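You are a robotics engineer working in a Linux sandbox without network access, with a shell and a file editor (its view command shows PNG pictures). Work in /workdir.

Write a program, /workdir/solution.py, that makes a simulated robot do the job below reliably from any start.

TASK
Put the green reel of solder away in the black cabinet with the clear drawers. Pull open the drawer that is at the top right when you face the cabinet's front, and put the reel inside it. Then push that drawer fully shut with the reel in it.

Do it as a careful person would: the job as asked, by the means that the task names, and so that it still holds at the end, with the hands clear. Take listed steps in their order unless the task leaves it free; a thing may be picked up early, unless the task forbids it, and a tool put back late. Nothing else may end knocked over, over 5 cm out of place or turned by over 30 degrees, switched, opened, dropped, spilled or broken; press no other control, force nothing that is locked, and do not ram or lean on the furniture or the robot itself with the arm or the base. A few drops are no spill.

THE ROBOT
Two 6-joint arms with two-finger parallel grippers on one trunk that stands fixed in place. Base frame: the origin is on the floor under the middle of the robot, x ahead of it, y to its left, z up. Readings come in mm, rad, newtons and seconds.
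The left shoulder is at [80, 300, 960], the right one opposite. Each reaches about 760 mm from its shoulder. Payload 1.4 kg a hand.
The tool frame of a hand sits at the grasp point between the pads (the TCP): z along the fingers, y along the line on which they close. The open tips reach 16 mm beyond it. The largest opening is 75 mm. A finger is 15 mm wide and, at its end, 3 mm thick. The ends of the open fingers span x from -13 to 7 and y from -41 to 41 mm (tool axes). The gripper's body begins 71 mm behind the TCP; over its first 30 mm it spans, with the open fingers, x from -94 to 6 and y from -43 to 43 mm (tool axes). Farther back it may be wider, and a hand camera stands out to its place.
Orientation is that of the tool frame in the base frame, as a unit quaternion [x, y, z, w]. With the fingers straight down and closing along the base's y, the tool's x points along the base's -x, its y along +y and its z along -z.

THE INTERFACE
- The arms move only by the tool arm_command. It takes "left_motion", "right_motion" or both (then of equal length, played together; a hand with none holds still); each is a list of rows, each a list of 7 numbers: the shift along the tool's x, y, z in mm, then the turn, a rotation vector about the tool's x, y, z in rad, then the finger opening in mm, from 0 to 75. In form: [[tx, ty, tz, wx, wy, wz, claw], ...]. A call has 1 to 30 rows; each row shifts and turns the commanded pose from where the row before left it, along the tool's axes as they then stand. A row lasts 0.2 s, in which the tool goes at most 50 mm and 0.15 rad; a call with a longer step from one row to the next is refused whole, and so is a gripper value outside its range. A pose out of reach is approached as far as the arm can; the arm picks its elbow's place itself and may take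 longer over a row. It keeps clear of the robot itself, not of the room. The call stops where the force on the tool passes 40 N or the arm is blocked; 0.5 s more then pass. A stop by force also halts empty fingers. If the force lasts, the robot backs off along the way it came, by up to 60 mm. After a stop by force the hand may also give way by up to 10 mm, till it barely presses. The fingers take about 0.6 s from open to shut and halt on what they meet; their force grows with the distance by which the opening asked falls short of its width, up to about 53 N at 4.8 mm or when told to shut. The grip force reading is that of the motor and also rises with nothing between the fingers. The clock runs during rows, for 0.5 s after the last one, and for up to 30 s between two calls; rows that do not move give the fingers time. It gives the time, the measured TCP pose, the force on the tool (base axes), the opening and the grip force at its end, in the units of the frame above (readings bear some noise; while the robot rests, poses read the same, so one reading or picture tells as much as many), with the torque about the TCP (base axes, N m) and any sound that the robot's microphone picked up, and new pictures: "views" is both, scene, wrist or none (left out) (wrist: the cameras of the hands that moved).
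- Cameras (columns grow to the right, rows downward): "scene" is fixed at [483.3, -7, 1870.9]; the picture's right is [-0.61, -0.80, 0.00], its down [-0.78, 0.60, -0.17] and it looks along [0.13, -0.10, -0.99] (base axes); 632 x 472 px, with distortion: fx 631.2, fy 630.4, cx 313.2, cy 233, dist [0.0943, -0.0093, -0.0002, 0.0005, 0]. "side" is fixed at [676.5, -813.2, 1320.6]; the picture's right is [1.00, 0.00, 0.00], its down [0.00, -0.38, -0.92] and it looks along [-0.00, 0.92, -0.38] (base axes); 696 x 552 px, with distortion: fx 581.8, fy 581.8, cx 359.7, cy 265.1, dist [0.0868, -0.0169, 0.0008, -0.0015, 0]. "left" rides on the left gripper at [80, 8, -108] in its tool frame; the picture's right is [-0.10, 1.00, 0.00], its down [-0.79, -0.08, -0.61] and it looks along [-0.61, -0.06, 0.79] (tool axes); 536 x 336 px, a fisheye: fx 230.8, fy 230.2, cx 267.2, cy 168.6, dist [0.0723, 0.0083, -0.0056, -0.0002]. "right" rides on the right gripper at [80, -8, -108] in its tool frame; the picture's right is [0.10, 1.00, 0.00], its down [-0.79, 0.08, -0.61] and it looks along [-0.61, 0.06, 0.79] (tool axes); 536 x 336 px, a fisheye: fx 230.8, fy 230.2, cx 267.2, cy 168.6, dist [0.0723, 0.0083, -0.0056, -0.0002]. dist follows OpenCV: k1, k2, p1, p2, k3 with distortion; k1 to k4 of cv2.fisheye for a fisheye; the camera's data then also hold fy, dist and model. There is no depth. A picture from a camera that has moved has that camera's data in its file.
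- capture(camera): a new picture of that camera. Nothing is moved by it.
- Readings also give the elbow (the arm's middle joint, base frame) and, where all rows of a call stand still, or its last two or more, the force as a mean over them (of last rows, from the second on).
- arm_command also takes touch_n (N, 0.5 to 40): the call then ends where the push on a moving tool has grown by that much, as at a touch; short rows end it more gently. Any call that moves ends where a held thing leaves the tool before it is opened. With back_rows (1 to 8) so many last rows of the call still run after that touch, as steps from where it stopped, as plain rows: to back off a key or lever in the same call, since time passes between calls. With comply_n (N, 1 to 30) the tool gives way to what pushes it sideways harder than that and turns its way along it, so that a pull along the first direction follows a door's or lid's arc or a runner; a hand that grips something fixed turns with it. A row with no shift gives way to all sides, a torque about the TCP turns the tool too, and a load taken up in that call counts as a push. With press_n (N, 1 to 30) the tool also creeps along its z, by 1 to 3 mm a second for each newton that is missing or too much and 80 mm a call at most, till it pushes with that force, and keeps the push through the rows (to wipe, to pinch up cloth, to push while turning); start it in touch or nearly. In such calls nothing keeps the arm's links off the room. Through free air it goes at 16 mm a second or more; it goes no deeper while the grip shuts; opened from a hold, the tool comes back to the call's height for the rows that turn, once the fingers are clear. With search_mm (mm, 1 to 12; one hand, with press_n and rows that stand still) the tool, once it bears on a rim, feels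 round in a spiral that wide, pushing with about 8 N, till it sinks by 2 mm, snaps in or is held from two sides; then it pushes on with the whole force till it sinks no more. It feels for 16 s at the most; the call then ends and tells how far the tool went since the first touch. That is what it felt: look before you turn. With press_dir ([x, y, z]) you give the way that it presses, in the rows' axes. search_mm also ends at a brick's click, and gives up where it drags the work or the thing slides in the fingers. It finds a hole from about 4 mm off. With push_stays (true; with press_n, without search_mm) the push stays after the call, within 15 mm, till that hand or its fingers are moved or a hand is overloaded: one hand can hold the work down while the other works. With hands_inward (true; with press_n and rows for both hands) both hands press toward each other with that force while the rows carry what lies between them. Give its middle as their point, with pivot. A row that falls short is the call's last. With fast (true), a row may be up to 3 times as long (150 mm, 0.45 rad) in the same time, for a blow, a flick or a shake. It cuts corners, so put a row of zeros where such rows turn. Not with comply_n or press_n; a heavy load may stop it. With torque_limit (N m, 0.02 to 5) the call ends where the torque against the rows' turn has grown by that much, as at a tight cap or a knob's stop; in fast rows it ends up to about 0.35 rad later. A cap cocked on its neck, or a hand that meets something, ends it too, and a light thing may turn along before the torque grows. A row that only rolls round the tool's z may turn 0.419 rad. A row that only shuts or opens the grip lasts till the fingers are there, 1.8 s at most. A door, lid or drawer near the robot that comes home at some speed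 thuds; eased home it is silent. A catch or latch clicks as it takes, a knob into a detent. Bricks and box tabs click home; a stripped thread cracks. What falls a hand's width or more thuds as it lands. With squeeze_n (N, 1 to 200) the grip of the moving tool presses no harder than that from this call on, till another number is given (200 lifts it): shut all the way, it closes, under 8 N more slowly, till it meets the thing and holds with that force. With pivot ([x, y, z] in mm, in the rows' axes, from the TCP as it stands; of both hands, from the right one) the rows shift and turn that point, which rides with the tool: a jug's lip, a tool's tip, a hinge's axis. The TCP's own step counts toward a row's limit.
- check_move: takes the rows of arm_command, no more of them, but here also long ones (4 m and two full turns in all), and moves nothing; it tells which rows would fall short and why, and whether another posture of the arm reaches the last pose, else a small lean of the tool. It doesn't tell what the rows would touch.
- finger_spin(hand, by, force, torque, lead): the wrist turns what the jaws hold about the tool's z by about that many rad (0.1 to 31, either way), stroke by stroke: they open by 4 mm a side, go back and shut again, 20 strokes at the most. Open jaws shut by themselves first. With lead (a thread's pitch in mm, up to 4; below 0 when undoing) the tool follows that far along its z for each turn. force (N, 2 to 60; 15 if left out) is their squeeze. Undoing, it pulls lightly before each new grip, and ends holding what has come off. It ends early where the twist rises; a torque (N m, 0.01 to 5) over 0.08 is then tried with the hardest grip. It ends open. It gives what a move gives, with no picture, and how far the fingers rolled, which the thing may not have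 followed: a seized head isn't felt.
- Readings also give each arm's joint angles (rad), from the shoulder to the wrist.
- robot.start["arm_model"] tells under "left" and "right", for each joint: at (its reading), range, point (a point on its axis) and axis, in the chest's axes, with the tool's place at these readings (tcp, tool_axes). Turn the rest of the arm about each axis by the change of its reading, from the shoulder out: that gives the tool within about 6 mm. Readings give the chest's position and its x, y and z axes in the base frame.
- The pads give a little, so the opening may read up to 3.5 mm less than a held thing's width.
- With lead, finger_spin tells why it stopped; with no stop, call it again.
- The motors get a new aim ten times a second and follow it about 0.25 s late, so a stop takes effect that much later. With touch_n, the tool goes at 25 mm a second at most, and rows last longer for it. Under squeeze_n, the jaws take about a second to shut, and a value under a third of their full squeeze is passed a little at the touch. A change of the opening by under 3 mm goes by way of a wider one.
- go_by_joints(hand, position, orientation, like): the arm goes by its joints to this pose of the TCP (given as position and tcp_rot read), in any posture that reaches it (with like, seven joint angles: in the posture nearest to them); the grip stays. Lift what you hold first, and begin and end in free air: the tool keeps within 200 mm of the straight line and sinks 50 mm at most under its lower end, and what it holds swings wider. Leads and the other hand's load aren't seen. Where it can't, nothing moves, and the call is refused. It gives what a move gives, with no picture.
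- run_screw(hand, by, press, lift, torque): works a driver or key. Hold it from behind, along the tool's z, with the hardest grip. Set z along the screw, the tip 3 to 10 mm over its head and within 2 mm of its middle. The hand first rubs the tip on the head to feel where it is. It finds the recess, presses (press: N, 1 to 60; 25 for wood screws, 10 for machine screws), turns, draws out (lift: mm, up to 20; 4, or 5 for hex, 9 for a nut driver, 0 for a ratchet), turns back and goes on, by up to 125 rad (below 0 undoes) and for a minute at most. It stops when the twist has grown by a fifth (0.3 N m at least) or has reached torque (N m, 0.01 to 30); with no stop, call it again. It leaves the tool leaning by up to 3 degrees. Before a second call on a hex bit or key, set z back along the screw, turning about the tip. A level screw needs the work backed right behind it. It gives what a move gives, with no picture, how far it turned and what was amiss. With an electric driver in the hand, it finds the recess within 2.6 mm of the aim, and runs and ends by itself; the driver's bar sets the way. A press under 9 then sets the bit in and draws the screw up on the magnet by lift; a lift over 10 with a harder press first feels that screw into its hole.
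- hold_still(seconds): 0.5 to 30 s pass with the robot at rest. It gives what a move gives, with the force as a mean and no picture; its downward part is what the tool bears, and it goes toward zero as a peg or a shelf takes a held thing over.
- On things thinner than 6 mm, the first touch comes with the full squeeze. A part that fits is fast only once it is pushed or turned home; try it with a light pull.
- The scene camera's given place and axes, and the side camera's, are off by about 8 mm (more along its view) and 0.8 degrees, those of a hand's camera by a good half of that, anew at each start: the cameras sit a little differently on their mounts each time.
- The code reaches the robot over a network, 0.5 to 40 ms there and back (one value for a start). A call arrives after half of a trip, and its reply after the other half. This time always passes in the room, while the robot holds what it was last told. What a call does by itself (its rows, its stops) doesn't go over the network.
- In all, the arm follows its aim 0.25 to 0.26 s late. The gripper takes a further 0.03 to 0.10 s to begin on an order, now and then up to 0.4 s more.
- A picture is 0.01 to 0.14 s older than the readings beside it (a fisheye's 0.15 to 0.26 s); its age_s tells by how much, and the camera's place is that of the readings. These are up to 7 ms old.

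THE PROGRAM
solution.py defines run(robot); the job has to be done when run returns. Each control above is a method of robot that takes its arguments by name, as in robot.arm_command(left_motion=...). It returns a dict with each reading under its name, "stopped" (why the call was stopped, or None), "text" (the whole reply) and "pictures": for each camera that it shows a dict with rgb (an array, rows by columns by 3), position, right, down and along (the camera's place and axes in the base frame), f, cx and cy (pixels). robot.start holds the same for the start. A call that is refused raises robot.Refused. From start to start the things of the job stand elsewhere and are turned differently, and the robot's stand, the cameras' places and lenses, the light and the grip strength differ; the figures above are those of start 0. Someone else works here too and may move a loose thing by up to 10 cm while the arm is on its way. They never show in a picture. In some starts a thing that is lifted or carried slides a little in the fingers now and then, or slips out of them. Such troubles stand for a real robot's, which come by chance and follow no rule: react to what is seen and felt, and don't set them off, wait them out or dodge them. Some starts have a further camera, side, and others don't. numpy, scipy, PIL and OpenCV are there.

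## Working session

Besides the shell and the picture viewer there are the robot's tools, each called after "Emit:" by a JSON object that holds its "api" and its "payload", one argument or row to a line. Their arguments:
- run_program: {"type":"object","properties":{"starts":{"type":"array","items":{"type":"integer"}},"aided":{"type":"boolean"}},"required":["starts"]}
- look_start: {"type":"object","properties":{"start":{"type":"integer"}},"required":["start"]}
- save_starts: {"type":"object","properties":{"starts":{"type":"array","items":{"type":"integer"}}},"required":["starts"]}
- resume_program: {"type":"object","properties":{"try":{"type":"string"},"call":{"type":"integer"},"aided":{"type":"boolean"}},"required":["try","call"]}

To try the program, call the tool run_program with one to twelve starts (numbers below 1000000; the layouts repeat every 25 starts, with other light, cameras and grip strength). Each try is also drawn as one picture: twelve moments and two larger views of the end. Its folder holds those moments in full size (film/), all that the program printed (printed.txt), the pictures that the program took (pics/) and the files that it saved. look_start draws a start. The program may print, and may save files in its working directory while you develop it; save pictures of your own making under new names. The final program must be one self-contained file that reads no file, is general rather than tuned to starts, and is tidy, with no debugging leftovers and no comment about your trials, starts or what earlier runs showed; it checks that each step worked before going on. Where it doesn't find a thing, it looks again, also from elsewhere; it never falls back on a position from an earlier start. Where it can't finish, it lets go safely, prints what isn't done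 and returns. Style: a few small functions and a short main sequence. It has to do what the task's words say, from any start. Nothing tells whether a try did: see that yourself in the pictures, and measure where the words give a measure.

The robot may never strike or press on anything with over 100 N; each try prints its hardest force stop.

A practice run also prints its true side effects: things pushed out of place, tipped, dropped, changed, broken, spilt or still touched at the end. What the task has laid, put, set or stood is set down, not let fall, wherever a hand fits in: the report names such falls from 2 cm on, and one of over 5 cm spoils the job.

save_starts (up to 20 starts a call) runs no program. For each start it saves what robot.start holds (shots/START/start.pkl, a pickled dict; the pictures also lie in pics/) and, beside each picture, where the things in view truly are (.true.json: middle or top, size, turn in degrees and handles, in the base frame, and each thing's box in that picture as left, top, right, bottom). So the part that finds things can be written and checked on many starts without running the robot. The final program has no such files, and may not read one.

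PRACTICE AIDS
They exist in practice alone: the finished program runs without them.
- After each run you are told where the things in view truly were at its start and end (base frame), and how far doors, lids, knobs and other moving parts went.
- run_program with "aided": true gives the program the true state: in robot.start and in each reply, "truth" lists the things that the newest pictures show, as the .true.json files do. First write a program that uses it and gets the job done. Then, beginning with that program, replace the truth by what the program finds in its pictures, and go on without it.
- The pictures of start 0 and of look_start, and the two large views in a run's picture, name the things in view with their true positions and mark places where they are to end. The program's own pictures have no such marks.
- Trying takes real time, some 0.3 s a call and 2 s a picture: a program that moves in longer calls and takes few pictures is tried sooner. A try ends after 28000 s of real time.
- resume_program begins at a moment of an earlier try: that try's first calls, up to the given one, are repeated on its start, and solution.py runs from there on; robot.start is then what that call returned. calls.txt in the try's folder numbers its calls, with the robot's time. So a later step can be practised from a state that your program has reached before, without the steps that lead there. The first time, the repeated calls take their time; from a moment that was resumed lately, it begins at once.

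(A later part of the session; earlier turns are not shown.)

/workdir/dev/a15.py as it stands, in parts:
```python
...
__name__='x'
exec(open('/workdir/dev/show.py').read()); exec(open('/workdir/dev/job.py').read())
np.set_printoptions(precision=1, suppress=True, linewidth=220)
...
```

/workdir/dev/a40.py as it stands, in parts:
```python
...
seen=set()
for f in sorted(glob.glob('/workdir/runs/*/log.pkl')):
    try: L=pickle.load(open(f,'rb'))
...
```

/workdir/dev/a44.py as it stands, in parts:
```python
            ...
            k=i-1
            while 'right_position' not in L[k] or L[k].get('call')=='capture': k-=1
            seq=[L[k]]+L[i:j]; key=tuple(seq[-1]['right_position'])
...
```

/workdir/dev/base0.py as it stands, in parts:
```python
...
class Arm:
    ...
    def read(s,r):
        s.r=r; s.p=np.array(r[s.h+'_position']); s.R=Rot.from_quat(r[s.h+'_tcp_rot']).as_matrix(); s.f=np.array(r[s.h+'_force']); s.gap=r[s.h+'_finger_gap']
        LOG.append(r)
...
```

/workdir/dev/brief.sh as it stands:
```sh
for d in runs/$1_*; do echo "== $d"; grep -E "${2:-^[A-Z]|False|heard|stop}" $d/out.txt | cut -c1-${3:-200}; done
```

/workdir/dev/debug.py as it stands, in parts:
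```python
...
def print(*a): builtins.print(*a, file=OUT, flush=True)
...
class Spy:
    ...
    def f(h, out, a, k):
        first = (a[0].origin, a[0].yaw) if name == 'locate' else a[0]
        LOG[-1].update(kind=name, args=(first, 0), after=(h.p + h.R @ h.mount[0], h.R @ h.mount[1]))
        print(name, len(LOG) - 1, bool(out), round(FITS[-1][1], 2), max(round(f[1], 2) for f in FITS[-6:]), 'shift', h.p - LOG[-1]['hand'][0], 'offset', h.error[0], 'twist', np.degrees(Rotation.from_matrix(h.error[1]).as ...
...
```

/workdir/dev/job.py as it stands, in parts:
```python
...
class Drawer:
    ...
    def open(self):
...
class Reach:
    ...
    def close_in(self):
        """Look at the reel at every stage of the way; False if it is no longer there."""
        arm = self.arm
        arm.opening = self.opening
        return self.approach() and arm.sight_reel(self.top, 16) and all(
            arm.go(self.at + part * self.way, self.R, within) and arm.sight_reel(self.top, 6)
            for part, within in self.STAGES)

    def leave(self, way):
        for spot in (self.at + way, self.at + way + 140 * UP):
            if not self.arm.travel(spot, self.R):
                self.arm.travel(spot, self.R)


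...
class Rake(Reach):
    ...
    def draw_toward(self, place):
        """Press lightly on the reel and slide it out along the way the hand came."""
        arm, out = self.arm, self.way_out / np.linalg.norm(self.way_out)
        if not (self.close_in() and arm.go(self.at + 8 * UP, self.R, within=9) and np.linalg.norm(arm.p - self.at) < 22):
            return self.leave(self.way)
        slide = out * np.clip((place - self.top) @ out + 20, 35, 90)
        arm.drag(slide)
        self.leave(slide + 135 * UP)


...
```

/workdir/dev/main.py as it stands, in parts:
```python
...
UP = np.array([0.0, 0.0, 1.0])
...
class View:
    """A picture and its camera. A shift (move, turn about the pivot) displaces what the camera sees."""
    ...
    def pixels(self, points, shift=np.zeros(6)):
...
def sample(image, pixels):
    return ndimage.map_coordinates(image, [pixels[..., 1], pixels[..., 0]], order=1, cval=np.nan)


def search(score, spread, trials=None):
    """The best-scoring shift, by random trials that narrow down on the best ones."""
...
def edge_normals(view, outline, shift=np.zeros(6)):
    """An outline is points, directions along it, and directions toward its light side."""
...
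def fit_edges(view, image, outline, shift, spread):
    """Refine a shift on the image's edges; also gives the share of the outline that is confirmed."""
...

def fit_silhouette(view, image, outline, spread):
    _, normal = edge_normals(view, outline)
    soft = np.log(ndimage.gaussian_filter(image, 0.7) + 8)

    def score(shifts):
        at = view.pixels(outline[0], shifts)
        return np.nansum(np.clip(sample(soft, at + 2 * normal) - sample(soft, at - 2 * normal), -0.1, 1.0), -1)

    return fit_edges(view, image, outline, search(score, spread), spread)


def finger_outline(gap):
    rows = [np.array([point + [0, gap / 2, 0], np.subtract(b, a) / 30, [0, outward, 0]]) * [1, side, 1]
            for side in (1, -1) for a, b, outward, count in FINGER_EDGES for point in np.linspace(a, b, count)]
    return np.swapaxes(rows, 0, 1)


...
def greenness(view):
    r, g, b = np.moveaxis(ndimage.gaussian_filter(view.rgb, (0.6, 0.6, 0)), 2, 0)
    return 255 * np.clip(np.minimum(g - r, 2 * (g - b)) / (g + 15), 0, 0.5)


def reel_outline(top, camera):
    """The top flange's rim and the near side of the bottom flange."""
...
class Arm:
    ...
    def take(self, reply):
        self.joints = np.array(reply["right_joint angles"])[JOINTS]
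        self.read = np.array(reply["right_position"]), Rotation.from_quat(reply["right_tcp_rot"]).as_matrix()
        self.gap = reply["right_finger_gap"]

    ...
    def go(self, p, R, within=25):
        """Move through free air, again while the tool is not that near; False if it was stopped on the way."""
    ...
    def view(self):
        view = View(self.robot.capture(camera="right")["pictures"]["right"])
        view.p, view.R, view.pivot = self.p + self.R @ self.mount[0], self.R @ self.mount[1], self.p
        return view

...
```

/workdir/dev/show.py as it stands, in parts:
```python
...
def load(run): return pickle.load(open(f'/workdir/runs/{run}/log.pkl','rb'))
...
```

```bash
cd /workdir; cat dev/debug.py; cat dev/show.py; python3 dev/show.py 2 1.5 051_start1:71,82,91,102; ls runs | tail -8; sh dev/brief.sh 051 'sight|locate' 200 | head -80
```

```text
import pickle, builtins, time
OUT = open('out.txt', 'w')
def print(*a): builtins.print(*a, file=OUT, flush=True)
LOG = []; REPLAY = []
np.set_printoptions(precision=1, suppress=True, linewidth=220)
def truth(r, name):
    return next((t for t in r.get('truth', []) if t['name'] == name), None)
def true_cabinet(robot):
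    t = truth(robot.start, 'top right small parts cabinet drawer')
    yaw = np.degrees(np.arctan2(-t['axis'][1], -t['axis'][0])); axes = turn(np.radians(yaw) * UP)
    return np.array(t['handles'][0]) + axes @ [10, 0, -5.5], axes, yaw
class Spy:
    def __init__(s, robot):
        s.r = robot; s.last = s.start = REPLAY[0] if REPLAY else robot.start; s.Refused = robot.Refused; LOG.append(s.start)
    def __getattr__(s, name):
        f = getattr(s.r, name)
        def call(**kw):
            if len(LOG) < len(REPLAY):
                r = REPLAY[len(LOG)]; assert r['call'] == name, (len(LOG), name)
            else: r = f(**kw)
            LOG.append(dict(r, call=name, kw=kw))
            if name != 'capture': s.last = r
            return r
        return call
def _wrap(cls, name, after):
    old = getattr(cls, name)
    def new(self, *a, **k):
        out = old(self, *a, **k); after(self, out, a, k); return out
    setattr(cls, name, new)
def angles(R): return np.array([np.degrees(np.arctan2(R[1, 2], R[0, 2])), np.degrees(np.arccos(-R[2, 2]))])
def _send(h, ok, a, k):
    r = h.robot.last; d = truth(r, 'top right small parts cabinet drawer'); e = truth(r, 'solder reel')
    print(f' t{r["time"]:.1f}', 'p', h.p, angles(h.R).round(), f'e{np.degrees(h.joints[2]):.0f}', 'miss', h.p - getattr(h, 'goal', h.p), 'lag', np.degrees(h.command - h.joints), 'f', np.round(r['right_force']), 'gap', h.gap,
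          '|', d and d['now'], e and (np.array(e['centre'], int).tolist(), e['tilt']), *[l for l in r['text'].split('\n') if 'heard' in l or 'reach' in l], r['stopped'] or '')
_wrap(Arm, 'send', _send)
_move = Arm.move
def _m(h, p, R, *a, **k):
    h.goal = p
    return _move(h, p, R, *a, **k)
Arm.move = _m
def _view(h, v, a, k): LOG[-1].update(view=(v.p, v.R), hand=(h.p, h.R), read=h.read, gap=h.gap, t=h.robot.last['time'], mount=h.mount, truth=h.robot.last.get('truth'))
_wrap(Arm, 'view', _view)
def _fix(name):
    def f(h, out, a, k):
        first = (a[0].origin, a[0].yaw) if name == 'locate' else a[0]
        LOG[-1].update(kind=name, args=(first, 0), after=(h.p + h.R @ h.mount[0], h.R @ h.mount[1]))
        print(name, len(LOG) - 1, bool(out), round(FITS[-1][1], 2), max(round(f[1], 2) for f in FITS[-6:]), 'shift', h.p - LOG[-1]['hand'][0], 'offset', h.error[0], 'twist', np.degrees(Rotation.from_matrix(h.error[1]).as_rotvec()), 'p', h.p)
    return f
_wrap(Arm, 'locate', _fix('locate')); _wrap(Arm, 'sight_reel', _fix('reel'))
_run = run
def run(robot):
    try: _run(Spy(robot))
    finally: pickle.dump(LOG, open('log.pkl', 'wb'))
def true_local(robot, name):
    if 'truth' not in robot.start: return None
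    O, A, yaw = true_cabinet(robot); e = truth(robot.last, name)
    return e and ((np.array(e['centre']) - O) @ A, e['tilt'])
FITS = []
_fe = fit_edges
def fit_edges(*a):
    FITS.append(_fe(*a)); return FITS[-1]

def _wrapf(name, after):
    old = globals()[name]
    def new(*a, **k):
        out = old(*a, **k); after(out, a); return out
    globals()[name] = new
CAB = []
def _cab(c, a):
    CAB.append(c); print('CABINET', c.origin, round(c.yaw, 1), 'truth' in a[0].robot.start and true_cabinet(a[0].robot)[::2], a[0].error[0], np.degrees(Rotation.from_matrix(a[0].error[1]).as_rotvec()), [round(float(f[1]), 2) for f in FITS[-12:]])
_wrapf('find_cabinet', _cab)
_wrapf('seek_reel', lambda top, a: print('FOUND', top is not None and a[1].local(top), 'true', true_local(a[0].robot, 'solder reel')))
_wrapf('best', lambda g, a: print('PLAN', g and (type(g).__name__, angles(g.R), round(np.degrees(np.arctan2(g.R[2, 1], -g.R[2, 0]))), g.opening, g.way, round(g.room(g.way)), round(g.room(g.way_out)), round(np.degrees(g.arm.elbow(g.at, g.R))))))
_wrap(Rake, 'draw_toward', lambda d, ok, a, k: print('RAKED', true_local(d.arm.robot, 'solder reel')))
_wrapf('stow_reel', lambda ok, a: print('STOWED', ok, true_local(a[0].robot, 'solder reel')))
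_wrap(Drawer, 'pull', lambda d, ok, a, k: print('PULLED', ok, 'touch', d.cabinet.local(d.shut_at)))
_wrap(Drawer, 'push', lambda d, ok, a, k: print('PUSHED', ok))
_wrap(Drawer, 'lay_in', lambda d, ok, a, k: print('LAID', ok))
_wrap(Drawer, 'shows_reel', lambda d, ok, a, k: ok and print('SHOWS', ok))
_wrap(Grasp, 'pick', lambda d, ok, a, k: print('PICKED', ok))
_wrap(Arm, 'feel', lambda h, ok, a, k: print('FELT', ok, CAB[0].local(h.p + h.R @ GRIP_POINT), angles(h.R), f'e{np.degrees(h.joints[2]):.0f}', h.holding and true_local(h.robot, 'solder reel')))
_wrap(Drawer, 'sticks_out', lambda d, ok, a, k: print('STICKS', ok))
_wrap(Drawer, 'pushed_in', lambda d, ok, a, k: print('PUSHEDIN', ok, round(float(np.ptp(np.median(d.change(a[0], -132, -100), 1))), 3)))
import sys,pickle,json
exec(open('/workdir/dev/main.py').read())
from PIL import Image
def load(run): return pickle.load(open(f'/workdir/runs/{run}/log.pkl','rb'))
def draw(r,scale=1.0,gamma=.8):
    pic=list(r['pictures'].values())[0]; v=View(pic)
    im=cv2.resize((255*(v.rgb/255)**gamma).astype('uint8'),None,fx=scale,fy=scale,interpolation=cv2.INTER_CUBIC)
    if 'after' in r:
        v.p,v.R=r['after']
        if r['kind']=='locate':
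            P=fronts_outline(Frame(*r['args'][0]))[0]
        else: P=reel_outline(r['args'][0],v.p)[0]
        for u in v.pixels(P): cv2.circle(im,tuple(((u+.5)*scale).astype(int).tolist()),1,(255,0,0),-1)
    return im[::-1,::-1] if pic['model']=='fisheye' else im
def sheet(ims,cols):
    h=max(i.shape[0] for i in ims); w=max(i.shape[1] for i in ims); W=np.zeros((h*-(-len(ims)//cols),w*cols,3),'uint8')
    for k,i in enumerate(ims): W[k//cols*h:k//cols*h+i.shape[0],k%cols*w:k%cols*w+i.shape[1]]=i
    Image.fromarray(W).save('/workdir/pics/z.png')
if __name__=='__main__':
    ims=[]
    for a in sys.argv[3:]:
        run,idx=a.split(':'); L=load(run)
        ims+=[draw(L[int(i)],float(sys.argv[2])) for i in idx.split(',')]
    sheet(ims,int(sys.argv[1]))
048_start18
049_start13
050_start24
051_start0
051_start1
051_start21
051_start22
051_start3
== runs/051_start0
locate 6 True 0.71 0.73 shift [-5.7  5.4 -6.9] offset [ 13.2 -14.6  11.8] twist [-0.3  4.  -3.4] p [ 643.9  -79.7 1031.2]
locate 24 True 0.65 0.68 shift [ 1.1 -3.2 -0.7] offset [ 14.3 -17.8  11. ] twist [-0.2  4.1 -3.5] p [ 654.3  -92.6 1031.5]
locate 28 True 0.5 0.5 shift [  4.2   1.5 -12.2] offset [ 18.4 -16.3  -1.2] twist [ 1.4  4.5 -0.8] p [669.5 -85.5 972.4]
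locate 49 True 0.49 0.5 shift [-4.7 -2.5  3.1] offset [  9.6 -20.3  14.1] twist [-0.1  3.6 -3.2] p [ 544.4 -232.4 1073.6]
locate 87 True 0.48 0.51 shift [ 2.1 -2.4  2.4] offset [ 20.5 -18.7   1.2] twist [ 1.2  4.9 -0.4] p [667.9 -88.9 983.4]
== runs/051_start1
locate 6 True 0.7 0.72 shift [-8.2  6.3 -8.5] offset [ 6. 12. -4.] twist [-3.3  2.4  0.1] p [ 635.8 -157.  1007.6]
locate 24 True 0.72 0.72 shift [-0.7 -3.  -0.4] offset [ 5.3  9.  -4.4] twist [-3.   2.1 -0.2] p [ 645.3 -169.9 1012.7]
locate 28 True 0.44 0.45 shift [ 6.5  1.4 -4.2] offset [11.8 10.3 -8.6] twist [-2.1  1.9  0.3] p [ 667.1 -163.9  957.4]
locate 49 True 0.61 0.62 shift [0.1 3.1 3.8] offset [ 5.4 12.1 -0.6] twist [-2.1  2.4  1. ] p [ 540.5 -287.7 1052.1]
locate 107 True 0.5 0.52 shift [-0.7  1.7  4.1] offset [11.1 12.1 -4.5] twist [-2.8  2.2  0.1] p [ 659.7 -162.   963. ]
locate 128 True 0.62 0.62 shift [1.7 1.9 4.2] offset [ 7.  10.9 -0.2] twist [-2.1  2.6  1.1] p [ 542.1 -288.6 1052. ]
locate 188 True 0.5 0.5 shift [ 0.  -0.1 -0.2] offset [11.1 12.  -4.7] twist [-2.9  2.2  0.1] p [ 659.9 -164.   959.1]
== runs/051_start21
locate 6 True 0.74 0.74 shift [-4.4 -0.4 -6.2] offset [ 5.4 21.9  3.4] twist [-0.3 -0.2 -0.9] p [ 642.8  -57.  1010.1]
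locate 24 True 0.71 0.72 shift [ 0.5 -3.3 -0.5] offset [ 5.9 18.6  2.9] twist [-0.2 -0.2 -1.1] p [ 648.8  -63.7 1016.3]
locate 28 True 0.51 0.52 shift [-6.7 -4.6 -3.4] offset [-0.8 14.1 -0.5] twist [ 0.5 -0.6  0.7] p [657.1 -61.6 958.3]
locate 84 True 0.54 0.54 shift [-0.1  0.5 -0.8] offset [-1.  14.5 -1.3] twist [ 0.6 -0.7  0.7] p [662.2 -56.8 954.7]
== runs/051_start22
locate 6 True 0.27 0.29 shift [ 1.9  6.7 -9.7] offset [ 11.4  -6.7 -22.8] twist [-1.6  0.3  0.4] p [ 625.7  -10.4 1004.4]
locate 22 True 0.55 0.55 shift [-0.6 -0.9 10.7] offset [ 10.8  -7.6 -12.1] twist [ 0.6  1.2 -0.8] p [ 633.6  -24.9 1014.4]
locate 26 True 0.29 0.3 shift [-2.7  0.8 -9. ] offset [  8.   -6.8 -21.1] twist [-0.7 -1.4  0.5] p [632.3 -25.8 938. ]
locate 78 True 0.32 0.32 shift [ 1.  -1.7  3.2] offset [  9.1  -8.5 -17.9] twist [ 0.1 -0.7  0.6] p [636.  -29.  949.6]
== runs/051_start3
locate 6 True 0.35 0.36 shift [-4.2  4.1 -7.1] offset [-17.6   1.1  13.3] twist [-4.9  5.  -0.5] p [ 596.7   -8.  1026.9]
locate 36 True 0.43 0.48 shift [7.4 2.7 6.1] offset [-10.2   3.8  19.4] twist [-3.1 -1.1  0.6] p [ 618.4  -10.7 1042. ]
locate 40 True 0.32 0.33 shift [-3.1  0.8 -4.9] offset [-13.3   4.6  14.5] twist [-3.5  1.  -0.8] p [608.2 -16.5 973.8]
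locate 93 True 0.34 0.34 shift [-1.  -0.5 -0.5] offset [-14.2   4.1  14. ] twist [-3.8  0.8 -0.7] p [610.2 -17.1 979.8]
```

View /workdir/pics/z.png

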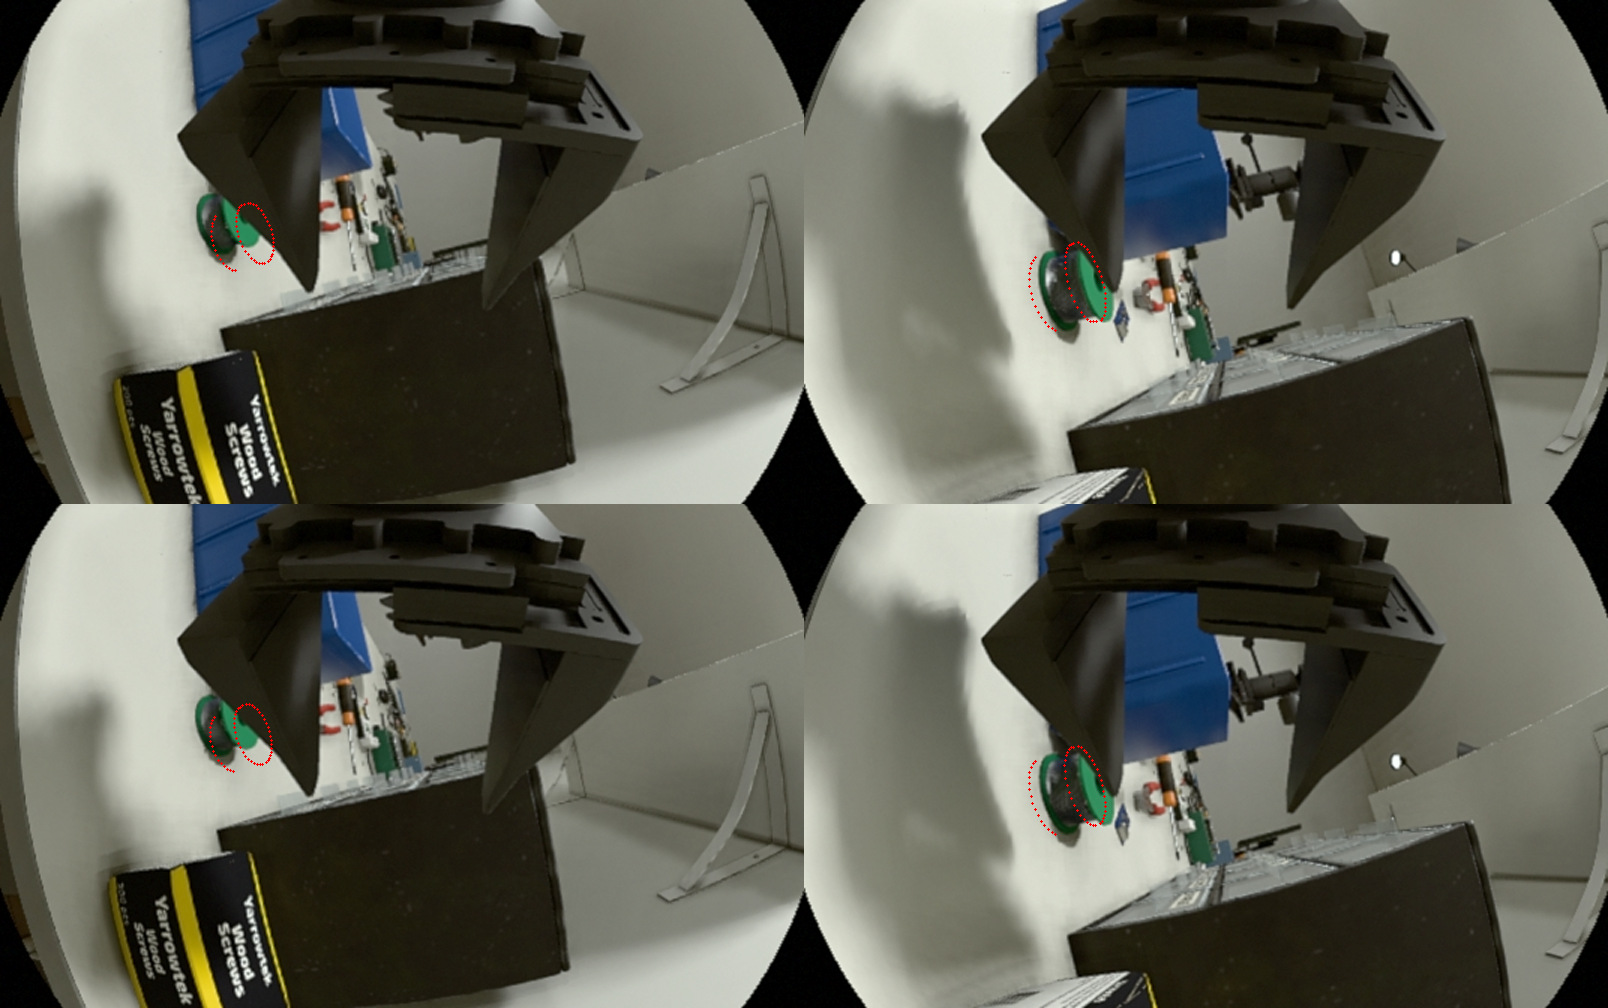

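```bash
cd /workdir; grep -nE 'reel [0-9]|PLAN|FOUND|RAKED' runs/051_start1/out.txt | cut -c1-200; cat > dev/a45.py <<'E'
import sys,pickle
exec(open('/workdir/dev/main.py').read())
np.set_printoptions(precision=2,suppress=True,linewidth=200)
L=pickle.load(open('/workdir/runs/051_start1/log.pkl','rb'))
for i,r in enumerate(L):
    if r.get('kind')=='reel':
        v=View(r['pictures']['right']); v.p,v.R=r['view']; v.pivot=r['hand'][0]
        top=r['args'][0]
        out=[]
        for doubt in (16,6):
            s,share=fit_silhouette(v,greenness(v),reel_outline(top,v.p),np.repeat([doubt,0.01],3))
            d=(top-v.p)/np.linalg.norm(top-v.p)
            out.append((doubt,s[:3],round(share,2),round(s[:3]@d,1)))
        print(i,round(np.linalg.norm(top-v.p)),out)
E
python3 dev/a45.py
```

```text
4:FOUND [-101.3 -102.  -167.5] true (array([-103. , -107. , -181.5]), 0)
7:PLAN ('Rake', array([73.8, 80. ]), -72, 70, array([ -41.9, -133.6,   90. ]), 1, 1, 52)
10:reel 10 True 0.89 0.89 shift [5.  4.4 9.7] offset [11.  16.3  5.7] twist [-3.4  0.8 -0. ] p [ 654.5 -407.6  909.8]
12:reel 12 True 0.88 0.89 shift [-0.9 -1.4 -5.6] offset [10.2 15.   0.1] twist [-3.3 -0.2 -0. ] p [ 668.1 -354.6  851.2]
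14:reel 14 True 0.81 0.89 shift [-0.2 -0.8 -1.8] offset [10.  14.1 -1.7] twist [-3.  -0.3 -0. ] p [ 677.1 -317.4  829.8]
50:FOUND [ -92.3  -36.  -167.5] true (array([ -87. ,  -29. , -181.5]), 0)
51:PLAN None
70:FOUND [ -80.3  -24.  -167.5] true (array([ -87. ,  -29. , -181.5]), 0)
71:PLAN ('Rake', array([74.7, 80. ]), -72, 70, array([  59., -127.,   90.]), 1, 1, 50)
74:reel 71 False 0.73 0.73 shift [0. 0. 0.] offset [ 5.3  9.  -4.4] twist [-3.   2.1 -0.2] p [ 770.1 -324.1  900. ]
77:RAKED (array([ -87. ,  -29. , -181.5]), 0)
79:FOUND [ -80.3  -24.  -167.5] true (array([ -87. ,  -29. , -181.5]), 0)
80:PLAN ('Rake', array([74.7, 80. ]), -72, 70, array([  59., -127.,   90.]), 1, 1, 50)
83:reel 80 True 0.57 0.73 shift [15.   7.8  9.2] offset [20.3 16.8  4.8] twist [-3.7  1.5 -0.2] p [ 785.9 -316.3  906.9]
85:reel 82 False 0.64 0.73 shift [0. 0. 0.] offset [20.3 16.8  4.8] twist [-3.7  1.5 -0.2] p [ 742.3 -270.7  847.9]
88:RAKED (array([ -87. ,  -29. , -181.5]), 0)
90:FOUND [ -80.3  -24.  -167.5] true (array([ -87. ,  -29. , -181.5]), 0)
91:PLAN ('Rake', array([74.7, 80. ]), -72, 70, array([  59., -127.,   90.]), 1, 1, 50)
94:reel 91 False 0.68 0.73 shift [0. 0. 0.] offset [ 5.3  9.  -4.4] twist [-3.   2.1 -0.2] p [ 771.8 -324.1  903.8]
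97:RAKED (array([ -87. ,  -29. , -181.5]), 0)
99:FOUND [ -80.3  -24.  -167.5] true (array([ -87. ,  -29. , -181.5]), 0)
100:PLAN ('Rake', array([74.7, 80. ]), -72, 70, array([  59., -127.,   90.]), 1, 1, 50)
103:reel 100 True 0.62 0.73 shift [15.4  6.4 10.1] offset [20.7 15.4  5.7] twist [-3.7  1.6 -0.2] p [ 786.1 -318.   911.3]
105:reel 102 False 0.62 0.73 shift [0. 0. 0.] offset [20.7 15.4  5.7] twist [-3.7  1.6 -0.2] p [ 742.7 -271.3  848.2]
108:RAKED (array([ -87. ,  -29. , -181.5]), 0)
135:FOUND [ -89.3  -36.  -167.5] true (array([ -87. ,  -29. , -181.5]), 0)
136:PLAN None
155:FOUND [ -80.3  -24.  -167.5] true (array([ -87. ,  -29. , -181.5]), 0)
156:PLAN ('Rake', array([74.7, 80. ]), -72, 70, array([  59., -127.,   90.]), 1, 1, 50)
159:reel 150 False 0.75 0.75 shift [0. 0. 0.] offset [ 5.3  9.  -4.4] twist [-3.   2.1 -0.2] p [ 769.4 -323.2  899.3]
162:RAKED (array([ -87. ,  -29. , -181.5]), 0)
164:FOUND [ -80.3  -24.  -167.5] true (array([ -87. ,  -29. , -181.5]), 0)
165:PLAN ('Rake', array([74.7, 80. ]), -72, 70, array([  59., -127.,   90.]), 1, 1, 50)
168:reel 159 True 0.62 0.75 shift [15.4  5.4  8.9] offset [20.7 14.3  4.5] twist [-3.3  1.7 -0.2] p [ 785.2 -318.4  906.1]
170:reel 161 True 0.71 0.75 shift [-2.2 -3.  -8.2] offset [18.5 11.3 -3.7] twist [-1.6  0.7 -0.2] p [ 739.5 -274.1  837.9]
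172:reel 163 True 0.82 0.82 shift [-0.6  4.1 -1.4] offset [17.8 15.5 -5.1] twist [-2.2  1.2 -0.2] p [ 730.2 -232.7  836.3]
177:RAKED (array([ -61. ,  -82. , -181.5]), 0)
179:FOUND [ -59.3  -78.  -167.5] true (array([ -61. ,  -82. , -181.5]), 0)
180:PLAN ('Rake', array([54.9, 80. ]), -72, 70, array([ -90.5, -106.8,   90. ]), 30, 30, 68)
183:reel 174 True 0.96 0.96 shift [ 7.5  4.3 12. ] offset [12.8 13.2  7.6] twist [-2.9  1.6 -0.2] p [ 646.9 -357.9  910.7]
185:reel 176 True 0.95 0.96 shift [-1.  -2.3 -8.3] offset [11.8 10.9 -0.8] twist [-1.7  1.1 -0.2] p [ 678.6 -314.1  847.5]
187:reel 178 True 0.96 0.96 shift [-1.3  2.2 -3.3] offset [10.5 13.1 -4.1] twist [-1.3  0.6 -0.2] p [ 701.9 -283.3  830.3]
192:RAKED (array([-107. , -114. , -181.5]), 0)
194:FOUND [-104.3 -108.  -167.5] true (array([-107. , -114. , -181.5]), 0)
195:PLAN ('Grasp', array([42.5, 52. ]), 0, 70, array([-103.2,  -94.6,  135. ]), 22, 22, 63)
221:FOUND [-104.3 -108.  -167.5] true (array([-107. , -114. , -181.5]), 0)
222:PLAN ('Grasp', array([42.5, 52. ]), 0, 70, array([-103.2,  -94.6,  135. ]), 22, 22, 63)
226:reel 211 True 0.95 0.95 shift [-1.9  6.  11.6] offset [ 3.4 14.9  7.3] twist [-3.1  2.4 -0.2] p [ 578.6 -364.9  919.4]
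228:reel 213 True 0.89 0.95 shift [ 0.9 -0.9 -9.9] offset [ 4.3 14.  -2.6] twist [-1.7  2.2 -0.1] p [ 632.3 -324.   826.1]
230:reel 215 True 0.84 0.95 shift [ 2.1  0.3 -3.6] offset [ 6.4 14.3 -6.2] twist [-1.3  1.6 -0.1] p [ 666.9 -293.1  793.5]
232:reel 217 True 0.93 0.95 shift [-0.3 -0.1 -0.3] offset [ 6.2 14.2 -6.4] twist [-1.3  0.6 -0.2] p [ 680.2 -277.   767.3]
10 320 [(16, array([-5.1 , -4.47, -9.33]), np.float64(0.89), np.float64(-0.1)), (6, array([-4.76, -4.33, -8.96]), np.float64(0.89), np.float64(-0.1))]
12 243 [(16, array([1.21, 1.33, 5.82]), np.float64(0.84), np.float64(-1.3)), (6, array([1.06, 1.55, 5.49]), np.float64(0.84), np.float64(-1.0))]
14 196 [(16, array([0.13, 0.74, 1.83]), np.float64(0.81), np.float64(-0.1)), (6, array([0.18, 0.79, 1.86]), np.float64(0.81), np.float64(-0.0))]
71 311 [(16, array([-16.67,  -6.29, -11.23]), np.float64(0.64), np.float64(3.3)), (6, array([-16.26,  -5.59,  -9.81]), np.float64(0.64), np.float64(3.2))]
80 311 [(16, array([-15.28,  -7.7 ,  -8.77]), np.float64(0.55), np.float64(0.7)), (6, array([-14.77,  -6.92,  -8.3 ]), np.float64(0.52), np.float64(1.0))]
82 235 [(16, array([-10.36,  23.3 ,   6.83]), np.float64(0.7), np.float64(20.9)), (6, array([-10.13,  22.92,   6.67]), np.float64(0.66), np.float64(20.6))]
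91 314 [(16, array([-14.71,  -7.44,  -8.96]), np.float64(0.62), np.float64(1.1)), (6, array([-14.46,  -7.08,  -8.37]), np.float64(0.64), np.float64(1.1))]
100 313 [(16, array([-47.03,  80.69, -34.22]), np.float64(0.64), np.float64(94.4)), (6, array([-14.93,  -5.98,  -9.58]), np.float64(0.62), np.float64(2.6))]
102 236 [(16, array([-11.11,  25.85,   6.9 ]), np.float64(0.61), np.float64(23.3)), (6, array([-12.58,  24.16,   3.96]), np.float64(0.64), np.float64(23.3))]
150 310 [(16, array([-37.25,  69.08, -29.76]), np.float64(0.79), np.float64(80.6)), (6, array([-15.6 ,  -6.63, -11.96]), np.float64(0.64), np.float64(3.2))]
159 310 [(16, array([-15.45,  -5.2 ,  -8.92]), np.float64(0.64), np.float64(2.8)), (6, array([-14.81,  -4.98,  -8.55]), np.float64(0.66), np.float64(2.7))]
161 235 [(16, array([2.38, 3.46, 8.1 ]), np.float64(0.71), np.float64(-0.5)), (6, array([2.45, 3.28, 7.92]), np.float64(0.71), np.float64(-0.6))]
163 199 [(16, array([ 0.71, -4.24,  1.38]), np.float64(0.84), np.float64(-4.5)), (6, array([ 0.72, -4.16,  1.33]), np.float64(0.82), np.float64(-4.4))]
174 300 [(16, array([ -7.68,  -4.47, -12.  ]), np.float64(0.96), np.float64(-0.7)), (6, array([ -7.16,  -4.29, -11.32]), np.float64(0.95), np.float64(-0.7))]
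176 226 [(16, array([1.2 , 2.6 , 8.22]), np.float64(0.98), np.float64(-0.8)), (6, array([1.14, 2.58, 8.14]), np.float64(0.95), np.float64(-0.8))]
178 190 [(16, array([ 1.31, -2.2 ,  3.38]), np.float64(0.96), np.float64(-3.0)), (6, array([ 1.27, -2.09,  3.31]), np.float64(0.96), np.float64(-2.9))]
211 312 [(16, array([  1.99,  -5.91, -11.7 ]), np.float64(0.95), np.float64(3.1)), (6, array([  1.82,  -5.63, -11.43]), np.float64(0.95), np.float64(3.1))]
213 219 [(16, array([-0.93,  1.22,  9.92]), np.float64(0.89), np.float64(-3.2)), (6, array([-0.98,  1.28,  9.83]), np.float64(0.88), np.float64(-3.2))]
215 165 [(16, array([-2.16, -0.33,  3.61]), np.float64(0.86), np.float64(-2.5)), (6, array([-2.15, -0.36,  3.6 ]), np.float64(0.84), np.float64(-2.5))]
217 138 [(16, array([0.27, 0.08, 0.25]), np.float64(0.91), np.float64(0.2)), (6, array([0.25, 0.1 , 0.26]), np.float64(0.91), np.float64(0.2))]
```

```bash
cd /workdir; cat > dev/a46.py <<'E'
import sys,pickle,glob,os
os.environ['OMP_NUM_THREADS']='1';os.environ['OPENBLAS_NUM_THREADS']='1'
exec(open('/workdir/dev/main.py').read())
np.set_printoptions(precision=1,suppress=True,linewidth=200)
def fit2(view, image, outline, spread, w):
    _, normal = edge_normals(view, outline)
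    soft = np.log(ndimage.gaussian_filter(image, 0.7) + 8)
    def score(shifts):
        at = view.pixels(outline[0], shifts)
        contrast = np.clip(sample(soft, at + 2 * normal) - sample(soft, at - 2 * normal), -0.1, 1.0)
        return np.nansum(contrast, -1) - w * np.sum((shifts / spread) ** 2, -1)
    return fit_edges(view, image, outline, search(score, spread), spread)
def job(f):
    L=pickle.load(open(f,'rb')); res=[]
    last=-10
    for i,r in enumerate(L):
        if r.get('kind')=='reel':
            doubt=6 if i-last<=4 else 16; last=i
            v=View(r['pictures']['right']); v.p,v.R=r['view']; v.pivot=r['hand'][0]
            top=r['args'][0]; d=(top-v.p)/np.linalg.norm(top-v.p)
            o=[]
            for w in (0,0.5,1.0):
                s,share=fit2(v,greenness(v),reel_outline(top,v.p),np.repeat([doubt,0.01],3),w)
                o.append((s[:3],share,share>0.5 and np.linalg.norm(s[:2])<2.5*doubt,s[:3]@d))
            res.append((f.split('/')[-2],i,doubt,o))
    return res
if __name__=='__main__':
    from multiprocessing import Pool
    fs=[f for f in sorted(glob.glob('/workdir/runs/*/log.pkl')) if int(f.split('/')[-2][:3])>=40]
    with Pool(os.cpu_count()) as P: R=sum(P.map(job,fs,1),[])
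    pickle.dump(R,open('/tmp/a46.pkl','wb'))
    print(len(fs),len(R),[sum(r[3][k][2] for r in R) for k in range(3)])
    for n,i,doubt,o in R:
        if len({x[2] for x in o})>1 or not o[0][2] or max(np.linalg.norm(o[0][0]-x[0]) for x in o)>3 or abs(o[1][3])>8:
            print(n,i,doubt,' | '.join(f'{x[0]} {x[1]:.2f} {int(x[2])} d{x[3]:.0f}' for x in o))
E
nproc; time python3 dev/a46.py
```

```text
2
15 207 [np.int64(196), np.int64(202), np.int64(203)]
040_start24 57 16 [ -0.8   6.3 -10.9] 0.77 1 d10 | [ -0.7   6.4 -11. ] 0.79 1 d10 | [ -0.7   6.4 -11.1] 0.80 1 d11
040_start24 95 16 [  1.   13.3 -11.7] 1.00 1 d14 | [  1.   13.3 -11.7] 1.00 1 d14 | [  1.   13.2 -11.6] 1.00 1 d14
040_start24 97 6 [-2.8 -4.6 10.7] 0.91 1 d-8 | [-2.7 -4.6 10.7] 0.93 1 d-8 | [-2.8 -4.5 10.7] 0.91 1 d-8
041_start18 224 16 [ 13.1  11.1 -19.2] 0.86 1 d24 | [ 12.7  11.3 -19. ] 0.84 1 d24 | [ 12.6  11.3 -19. ] 0.84 1 d24
041_start18 230 6 [-1.9 -1.9  2.3] 0.52 1 d-3 | [-2.  -1.9  2.4] 0.52 1 d-3 | [3.2 2.2 0.5] 0.61 1 d4
043_start18 95 16 [7.1 9.6 5.5] 0.48 0 d8 | [6.8 9.8 5.2] 0.48 0 d8 | [ 6.  10.6  3.7] 0.50 0 d9
046_start1 7 16 [17.9  3.4 -4.2] 0.91 1 d18 | [18.3  3.3 -2.9] 0.91 1 d17 | [17.9  3.5 -4.2] 0.93 1 d18
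046_start1 131 16 [ 0. -0.  0.] 0.00 0 d0 | [0. 0. 0.] 0.00 0 d0 | [ 0. -0. -0.] 0.00 0 d0
046_start1 133 6 [-0.  0.  0.] 0.00 0 d-0 | [ 0. -0. -0.] 0.00 0 d0 | [-0.  0.  0.] 0.00 0 d-0
046_start1 135 6 [ 0. -0. -0.] 0.00 0 d0 | [-0. -0. -0.] 0.00 0 d0 | [-0. -0.  0.] 0.00 0 d-0
047_start3 7 16 [-11.6  -2.8   6.9] 0.96 1 d-13 | [-11.5  -2.4   6.9] 0.93 1 d-12 | [-11.5  -2.7   6.9] 0.96 1 d-13
048_start18 91 16 [ -7.4   8.8 -15.4] 0.96 1 d9 | [ -7.4   8.9 -15.5] 1.00 1 d9 | [ -7.4   8.8 -15.4] 0.98 1 d9
049_start13 54 16 [ 4.4 18.7 -4.3] 0.84 1 d19 | [ 4.4 18.7 -4.2] 0.84 1 d19 | [ 4.4 18.8 -4.3] 0.84 1 d19
049_start13 92 16 [  4.1  15.5 -10.3] 0.91 1 d17 | [  4.3  15.5 -10.5] 0.91 1 d17 | [  4.3  15.6 -10.3] 0.91 1 d17
050_start24 58 16 [ -1.5   5.4 -17.6] 0.84 1 d13 | [ -1.5   5.4 -18. ] 0.82 1 d13 | [ -1.7   5.4 -18.2] 0.84 1 d13
050_start24 95 16 [  4.1  13.  -13.6] 0.95 1 d17 | [  3.8  13.  -13.5] 0.95 1 d17 | [  3.8  13.1 -13.4] 0.95 1 d17
050_start24 97 6 [-3.  -4.  12.1] 0.89 1 d-8 | [-2.9 -4.1 12.2] 0.89 1 d-8 | [-2.9 -4.1 12.2] 0.88 1 d-8
051_start0 109 16 [  6.8  -0.6 -11.1] 0.93 1 d9 | [  6.7  -0.6 -11.3] 0.93 1 d9 | [  6.6  -0.6 -11.4] 0.93 1 d9
051_start1 71 16 [-45.9  72.  -29.5] 0.75 0 d84 | [-16.8  -5.9 -11.1] 0.66 1 d4 | [-16.8  -5.8 -10.9] 0.66 1 d4
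051_start1 82 6 [-10.2  22.9   6.8] 0.66 0 d21 | [-7.1 18.2  5.3] 0.62 0 d16 | [0.5 5.4 7.5] 0.75 1 d2
051_start1 91 16 [-44.9  78.9 -32.2] 0.68 0 d91 | [-14.9  -7.1  -8.9] 0.62 1 d1 | [-14.9  -7.   -9. ] 0.64 1 d2
051_start1 100 16 [-46.5  80.5 -34.5] 0.68 0 d94 | [-15.1  -6.1 -10.3] 0.61 1 d3 | [-15.5  -6.4 -10.2] 0.62 1 d3
051_start1 102 6 [-11.9  24.3   4.8] 0.64 0 d23 | [1.6 4.7 9.2] 0.71 1 d0 | [1.7 5.1 9.2] 0.71 1 d1
051_start1 150 16 [-37.   68.4 -29.2] 0.77 0 d80 | [-16.2  -6.5 -12.9] 0.64 1 d4 | [-16.1  -6.8 -12.5] 0.64 1 d3
051_start1 159 16 [-47.1  74.6 -28.5] 0.66 0 d86 | [-15.2  -5.6  -8.6] 0.64 1 d2 | [-15.2  -6.   -8.4] 0.64 1 d2
051_start21 10 16 [ 3.9 10.9 -6.6] 0.86 1 d13 | [ 3.8 11.  -6.7] 0.86 1 d13 | [ 3.8 11.3 -6.2] 0.86 1 d13
051_start21 69 16 [ 2.9 10.8 -6.7] 0.93 1 d13 | [ 2.8 10.9 -6.7] 0.91 1 d13 | [ 2.8 11.  -6.7] 0.91 1 d13
051_start21 107 16 [  2.    8.3 -14.4] 0.91 1 d14 | [  2.8   8.1 -13.7] 0.89 1 d14 | [  3.    8.  -13.2] 0.89 1 d13
051_start22 9 16 [ 12.7   0.2 -27. ] 0.88 1 d22 | [ 12.5   0.3 -26.9] 0.88 1 d22 | [ 12.6   0.3 -27. ] 0.89 1 d22
051_start22 65 16 [ 12.4   5.  -17.7] 0.95 1 d19 | [ 12.6   5.  -17.8] 0.95 1 d19 | [ 12.4   5.  -17.7] 0.95 1 d19
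051_start22 67 6 [-6.8  0.1 13.1] 0.84 1 d-11 | [-6.6 -0.  13. ] 0.82 1 d-11 | [-6.6  0.  12.9] 0.82 1 d-11
051_start22 100 16 [  2.5   2.7 -15.2] 0.95 1 d11 | [  2.7   3.  -14.8] 0.91 1 d11 | [  2.3   2.7 -14.9] 0.96 1 d11
051_start3 9 16 [  5.   -7.7 -25.1] 0.95 1 d15 | [  4.8  -7.9 -24.9] 0.95 1 d15 | [  5.   -8.1 -25.1] 0.96 1 d15
051_start3 23 16 [  0.5  -7.9 -22.2] 0.91 1 d10 | [  0.5  -7.9 -22.3] 0.91 1 d10 | [  0.7  -8.  -22.3] 0.91 1 d11
051_start3 80 16 [ 10.7   0.6 -11. ] 0.89 1 d14 | [ 10.9   0.5 -11.1] 0.89 1 d14 | [ 10.8   0.5 -10.9] 0.89 1 d14
051_start3 116 16 [ 5.3  3.3 -6.7] 0.98 1 d9 | [ 5.3  3.3 -6.8] 0.96 1 d9 | [ 5.4  3.3 -6.7] 0.98 1 d9
real	0m27.297s
user	0m47.848s
sys	0m2.404s
```

```bash
cd /workdir; cat > dev/a47.py <<'E'
exec(open('/workdir/dev/a46.py').read().split("def job")[0])
def job(f):
    L=pickle.load(open(f,'rb')); res=[]; last=-10; rng=np.random.default_rng(1)
    for i,r in enumerate(L):
        if r.get('kind')=='reel':
            doubt=6 if i-last<=4 else 16; last=i
            v=View(r['pictures']['right']); v.p,v.R=r['view']; v.pivot=r['hand'][0]
            for _ in range(2):
                a=rng.uniform(0,6.28); m=rng.uniform(50,90)
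                top=r['args'][0]+m*np.array([np.cos(a),np.sin(a),0])
                o=[]
                for w in (0,1.0):
                    s,share=fit2(v,greenness(v),reel_outline(top,v.p),np.repeat([doubt,0.01],3),w)
                    o.append((s[:3],share,share>0.5 and np.linalg.norm(s[:2])<2.5*doubt))
                res.append((f.split('/')[-2],i,doubt,top-r['args'][0],o))
    return res
def mount(f):
    S=pickle.load(open(f,'rb'))
    v=View(S['pictures']['right']); p=np.array(S['right_position']); R=Rotation.from_quat(S['right_tcp_rot']).as_matrix()
    v.p,v.R=(v.p-p)@R,R.T@v.R; v.pivot=v.p
    return [fit2(v,v.grey,finger_outline(S['right_finger_gap']),np.repeat([4,0.004],3),w) for w in (0,1.0)]
if __name__=='__main__':
    from multiprocessing import Pool
    fs=[f for f in sorted(glob.glob('/workdir/runs/*/log.pkl')) if int(f.split('/')[-2][:3])>=40]
    with Pool(2) as P:
        R=sum(P.map(job,fs,1),[]); M=P.map(mount,sorted(glob.glob('/workdir/shots/*/start.pkl')))
    for d in (16,6): print(d,sum(r[2]==d for r in R),[sum(r[4][k][2] for r in R if r[2]==d) for k in range(2)])
    for n,i,doubt,m,o in R:
        if o[0][2]!=o[1][2]: print(n,i,doubt,m,' | '.join(f'{x[0]} {x[1]:.2f} {int(x[2])}' for x in o))
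    D=np.array([np.linalg.norm(a[0][:3]-b[0][:3]) for a,b in M]); print(len(M),'mount diff',np.sort(D)[-6:],'share',min(a[1] for a,b in M),min(b[1] for a,b in M))
E
time python3 dev/a47.py
```

```text
16 140 [np.int64(4), np.int64(5)]
6 274 [np.int64(0), np.int64(0)]
051_start1 100 16 [-54.4  -5.4   0. ] [  7.6  86.7 -30.3] 0.66 0 | [ 38.    0.7 -11.7] 0.64 1
100 mount diff [0.1 0.1 0.1 0.1 0.2 0.2] share 0.8 0.8
real	0m44.438s
user	1m17.649s
sys	0m3.737s
```

```bash
cd /workdir; python3 - <<'E'
s=open('dev/main.py').read()
old="""        return np.nansum(np.clip(sample(soft, at + 2 * normal) - sample(soft, at - 2 * normal), -0.1, 1.0), -1)
"""
new="""        contrast = np.clip(sample(soft, at + 2 * normal) - sample(soft, at - 2 * normal), -0.1, 1.0)
        return np.nansum(contrast, -1) - np.sum((shifts / spread) ** 2, -1)
"""
assert old in s
s=s.replace(old,new)
old="""def fit_silhouette(view, image, outline, spread):
"""
new='''def fit_silhouette(view, image, outline, spread):
    """Seek the outline's shift. Small shifts are favoured, as a thing that is partly hidden looks farther off."""
'''
s=s.replace(old,new)
open('dev/main.py','w').write(s)
j=open('dev/job.py').read()
old="""        if not (self.close_in() and arm.go(self.at + 8 * UP, self.R, within=9) and np.linalg.norm(arm.p - self.at) < 22):
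            return self.leave(self.way)
"""
new="""        arrived = self.close_in() and arm.go(self.at + 8 * UP, self.R, within=9)
        if not arrived or np.linalg.norm(arm.p - self.at) > 22:
            return self.leave(self.way)
"""
assert old in j
open('dev/job.py','w').write(j.replace(old,new))
E
cat dev/main.py dev/job.py > solution.py; awk 'length>120{print FILENAME": "FNR": "length}' solution.py; python3 -m pyflakes solution.py 2>&1 | head; python3 - <<'E'
import re,ast
s=open('/workdir/solution.py').read()
t=ast.parse(s)
names=[n.id for n in ast.walk(t) if isinstance(n,ast.Name) and isinstance(n.ctx,ast.Store) and n.id.isupper() and len(n.id)>1]+[n.name for n in ast.walk(t) if isinstance(n,(ast.FunctionDef,ast.ClassDef))]
for n in sorted(set(names)):
    if len(re.findall(r'\b'+n+r'\b',s))<2: print('unused',n)
E
cp solution.py dev/final_052.py; wc solution.py
```

```text
python3.13: No module named pyflakes
unused run
  800  4439 35199 solution.py
```

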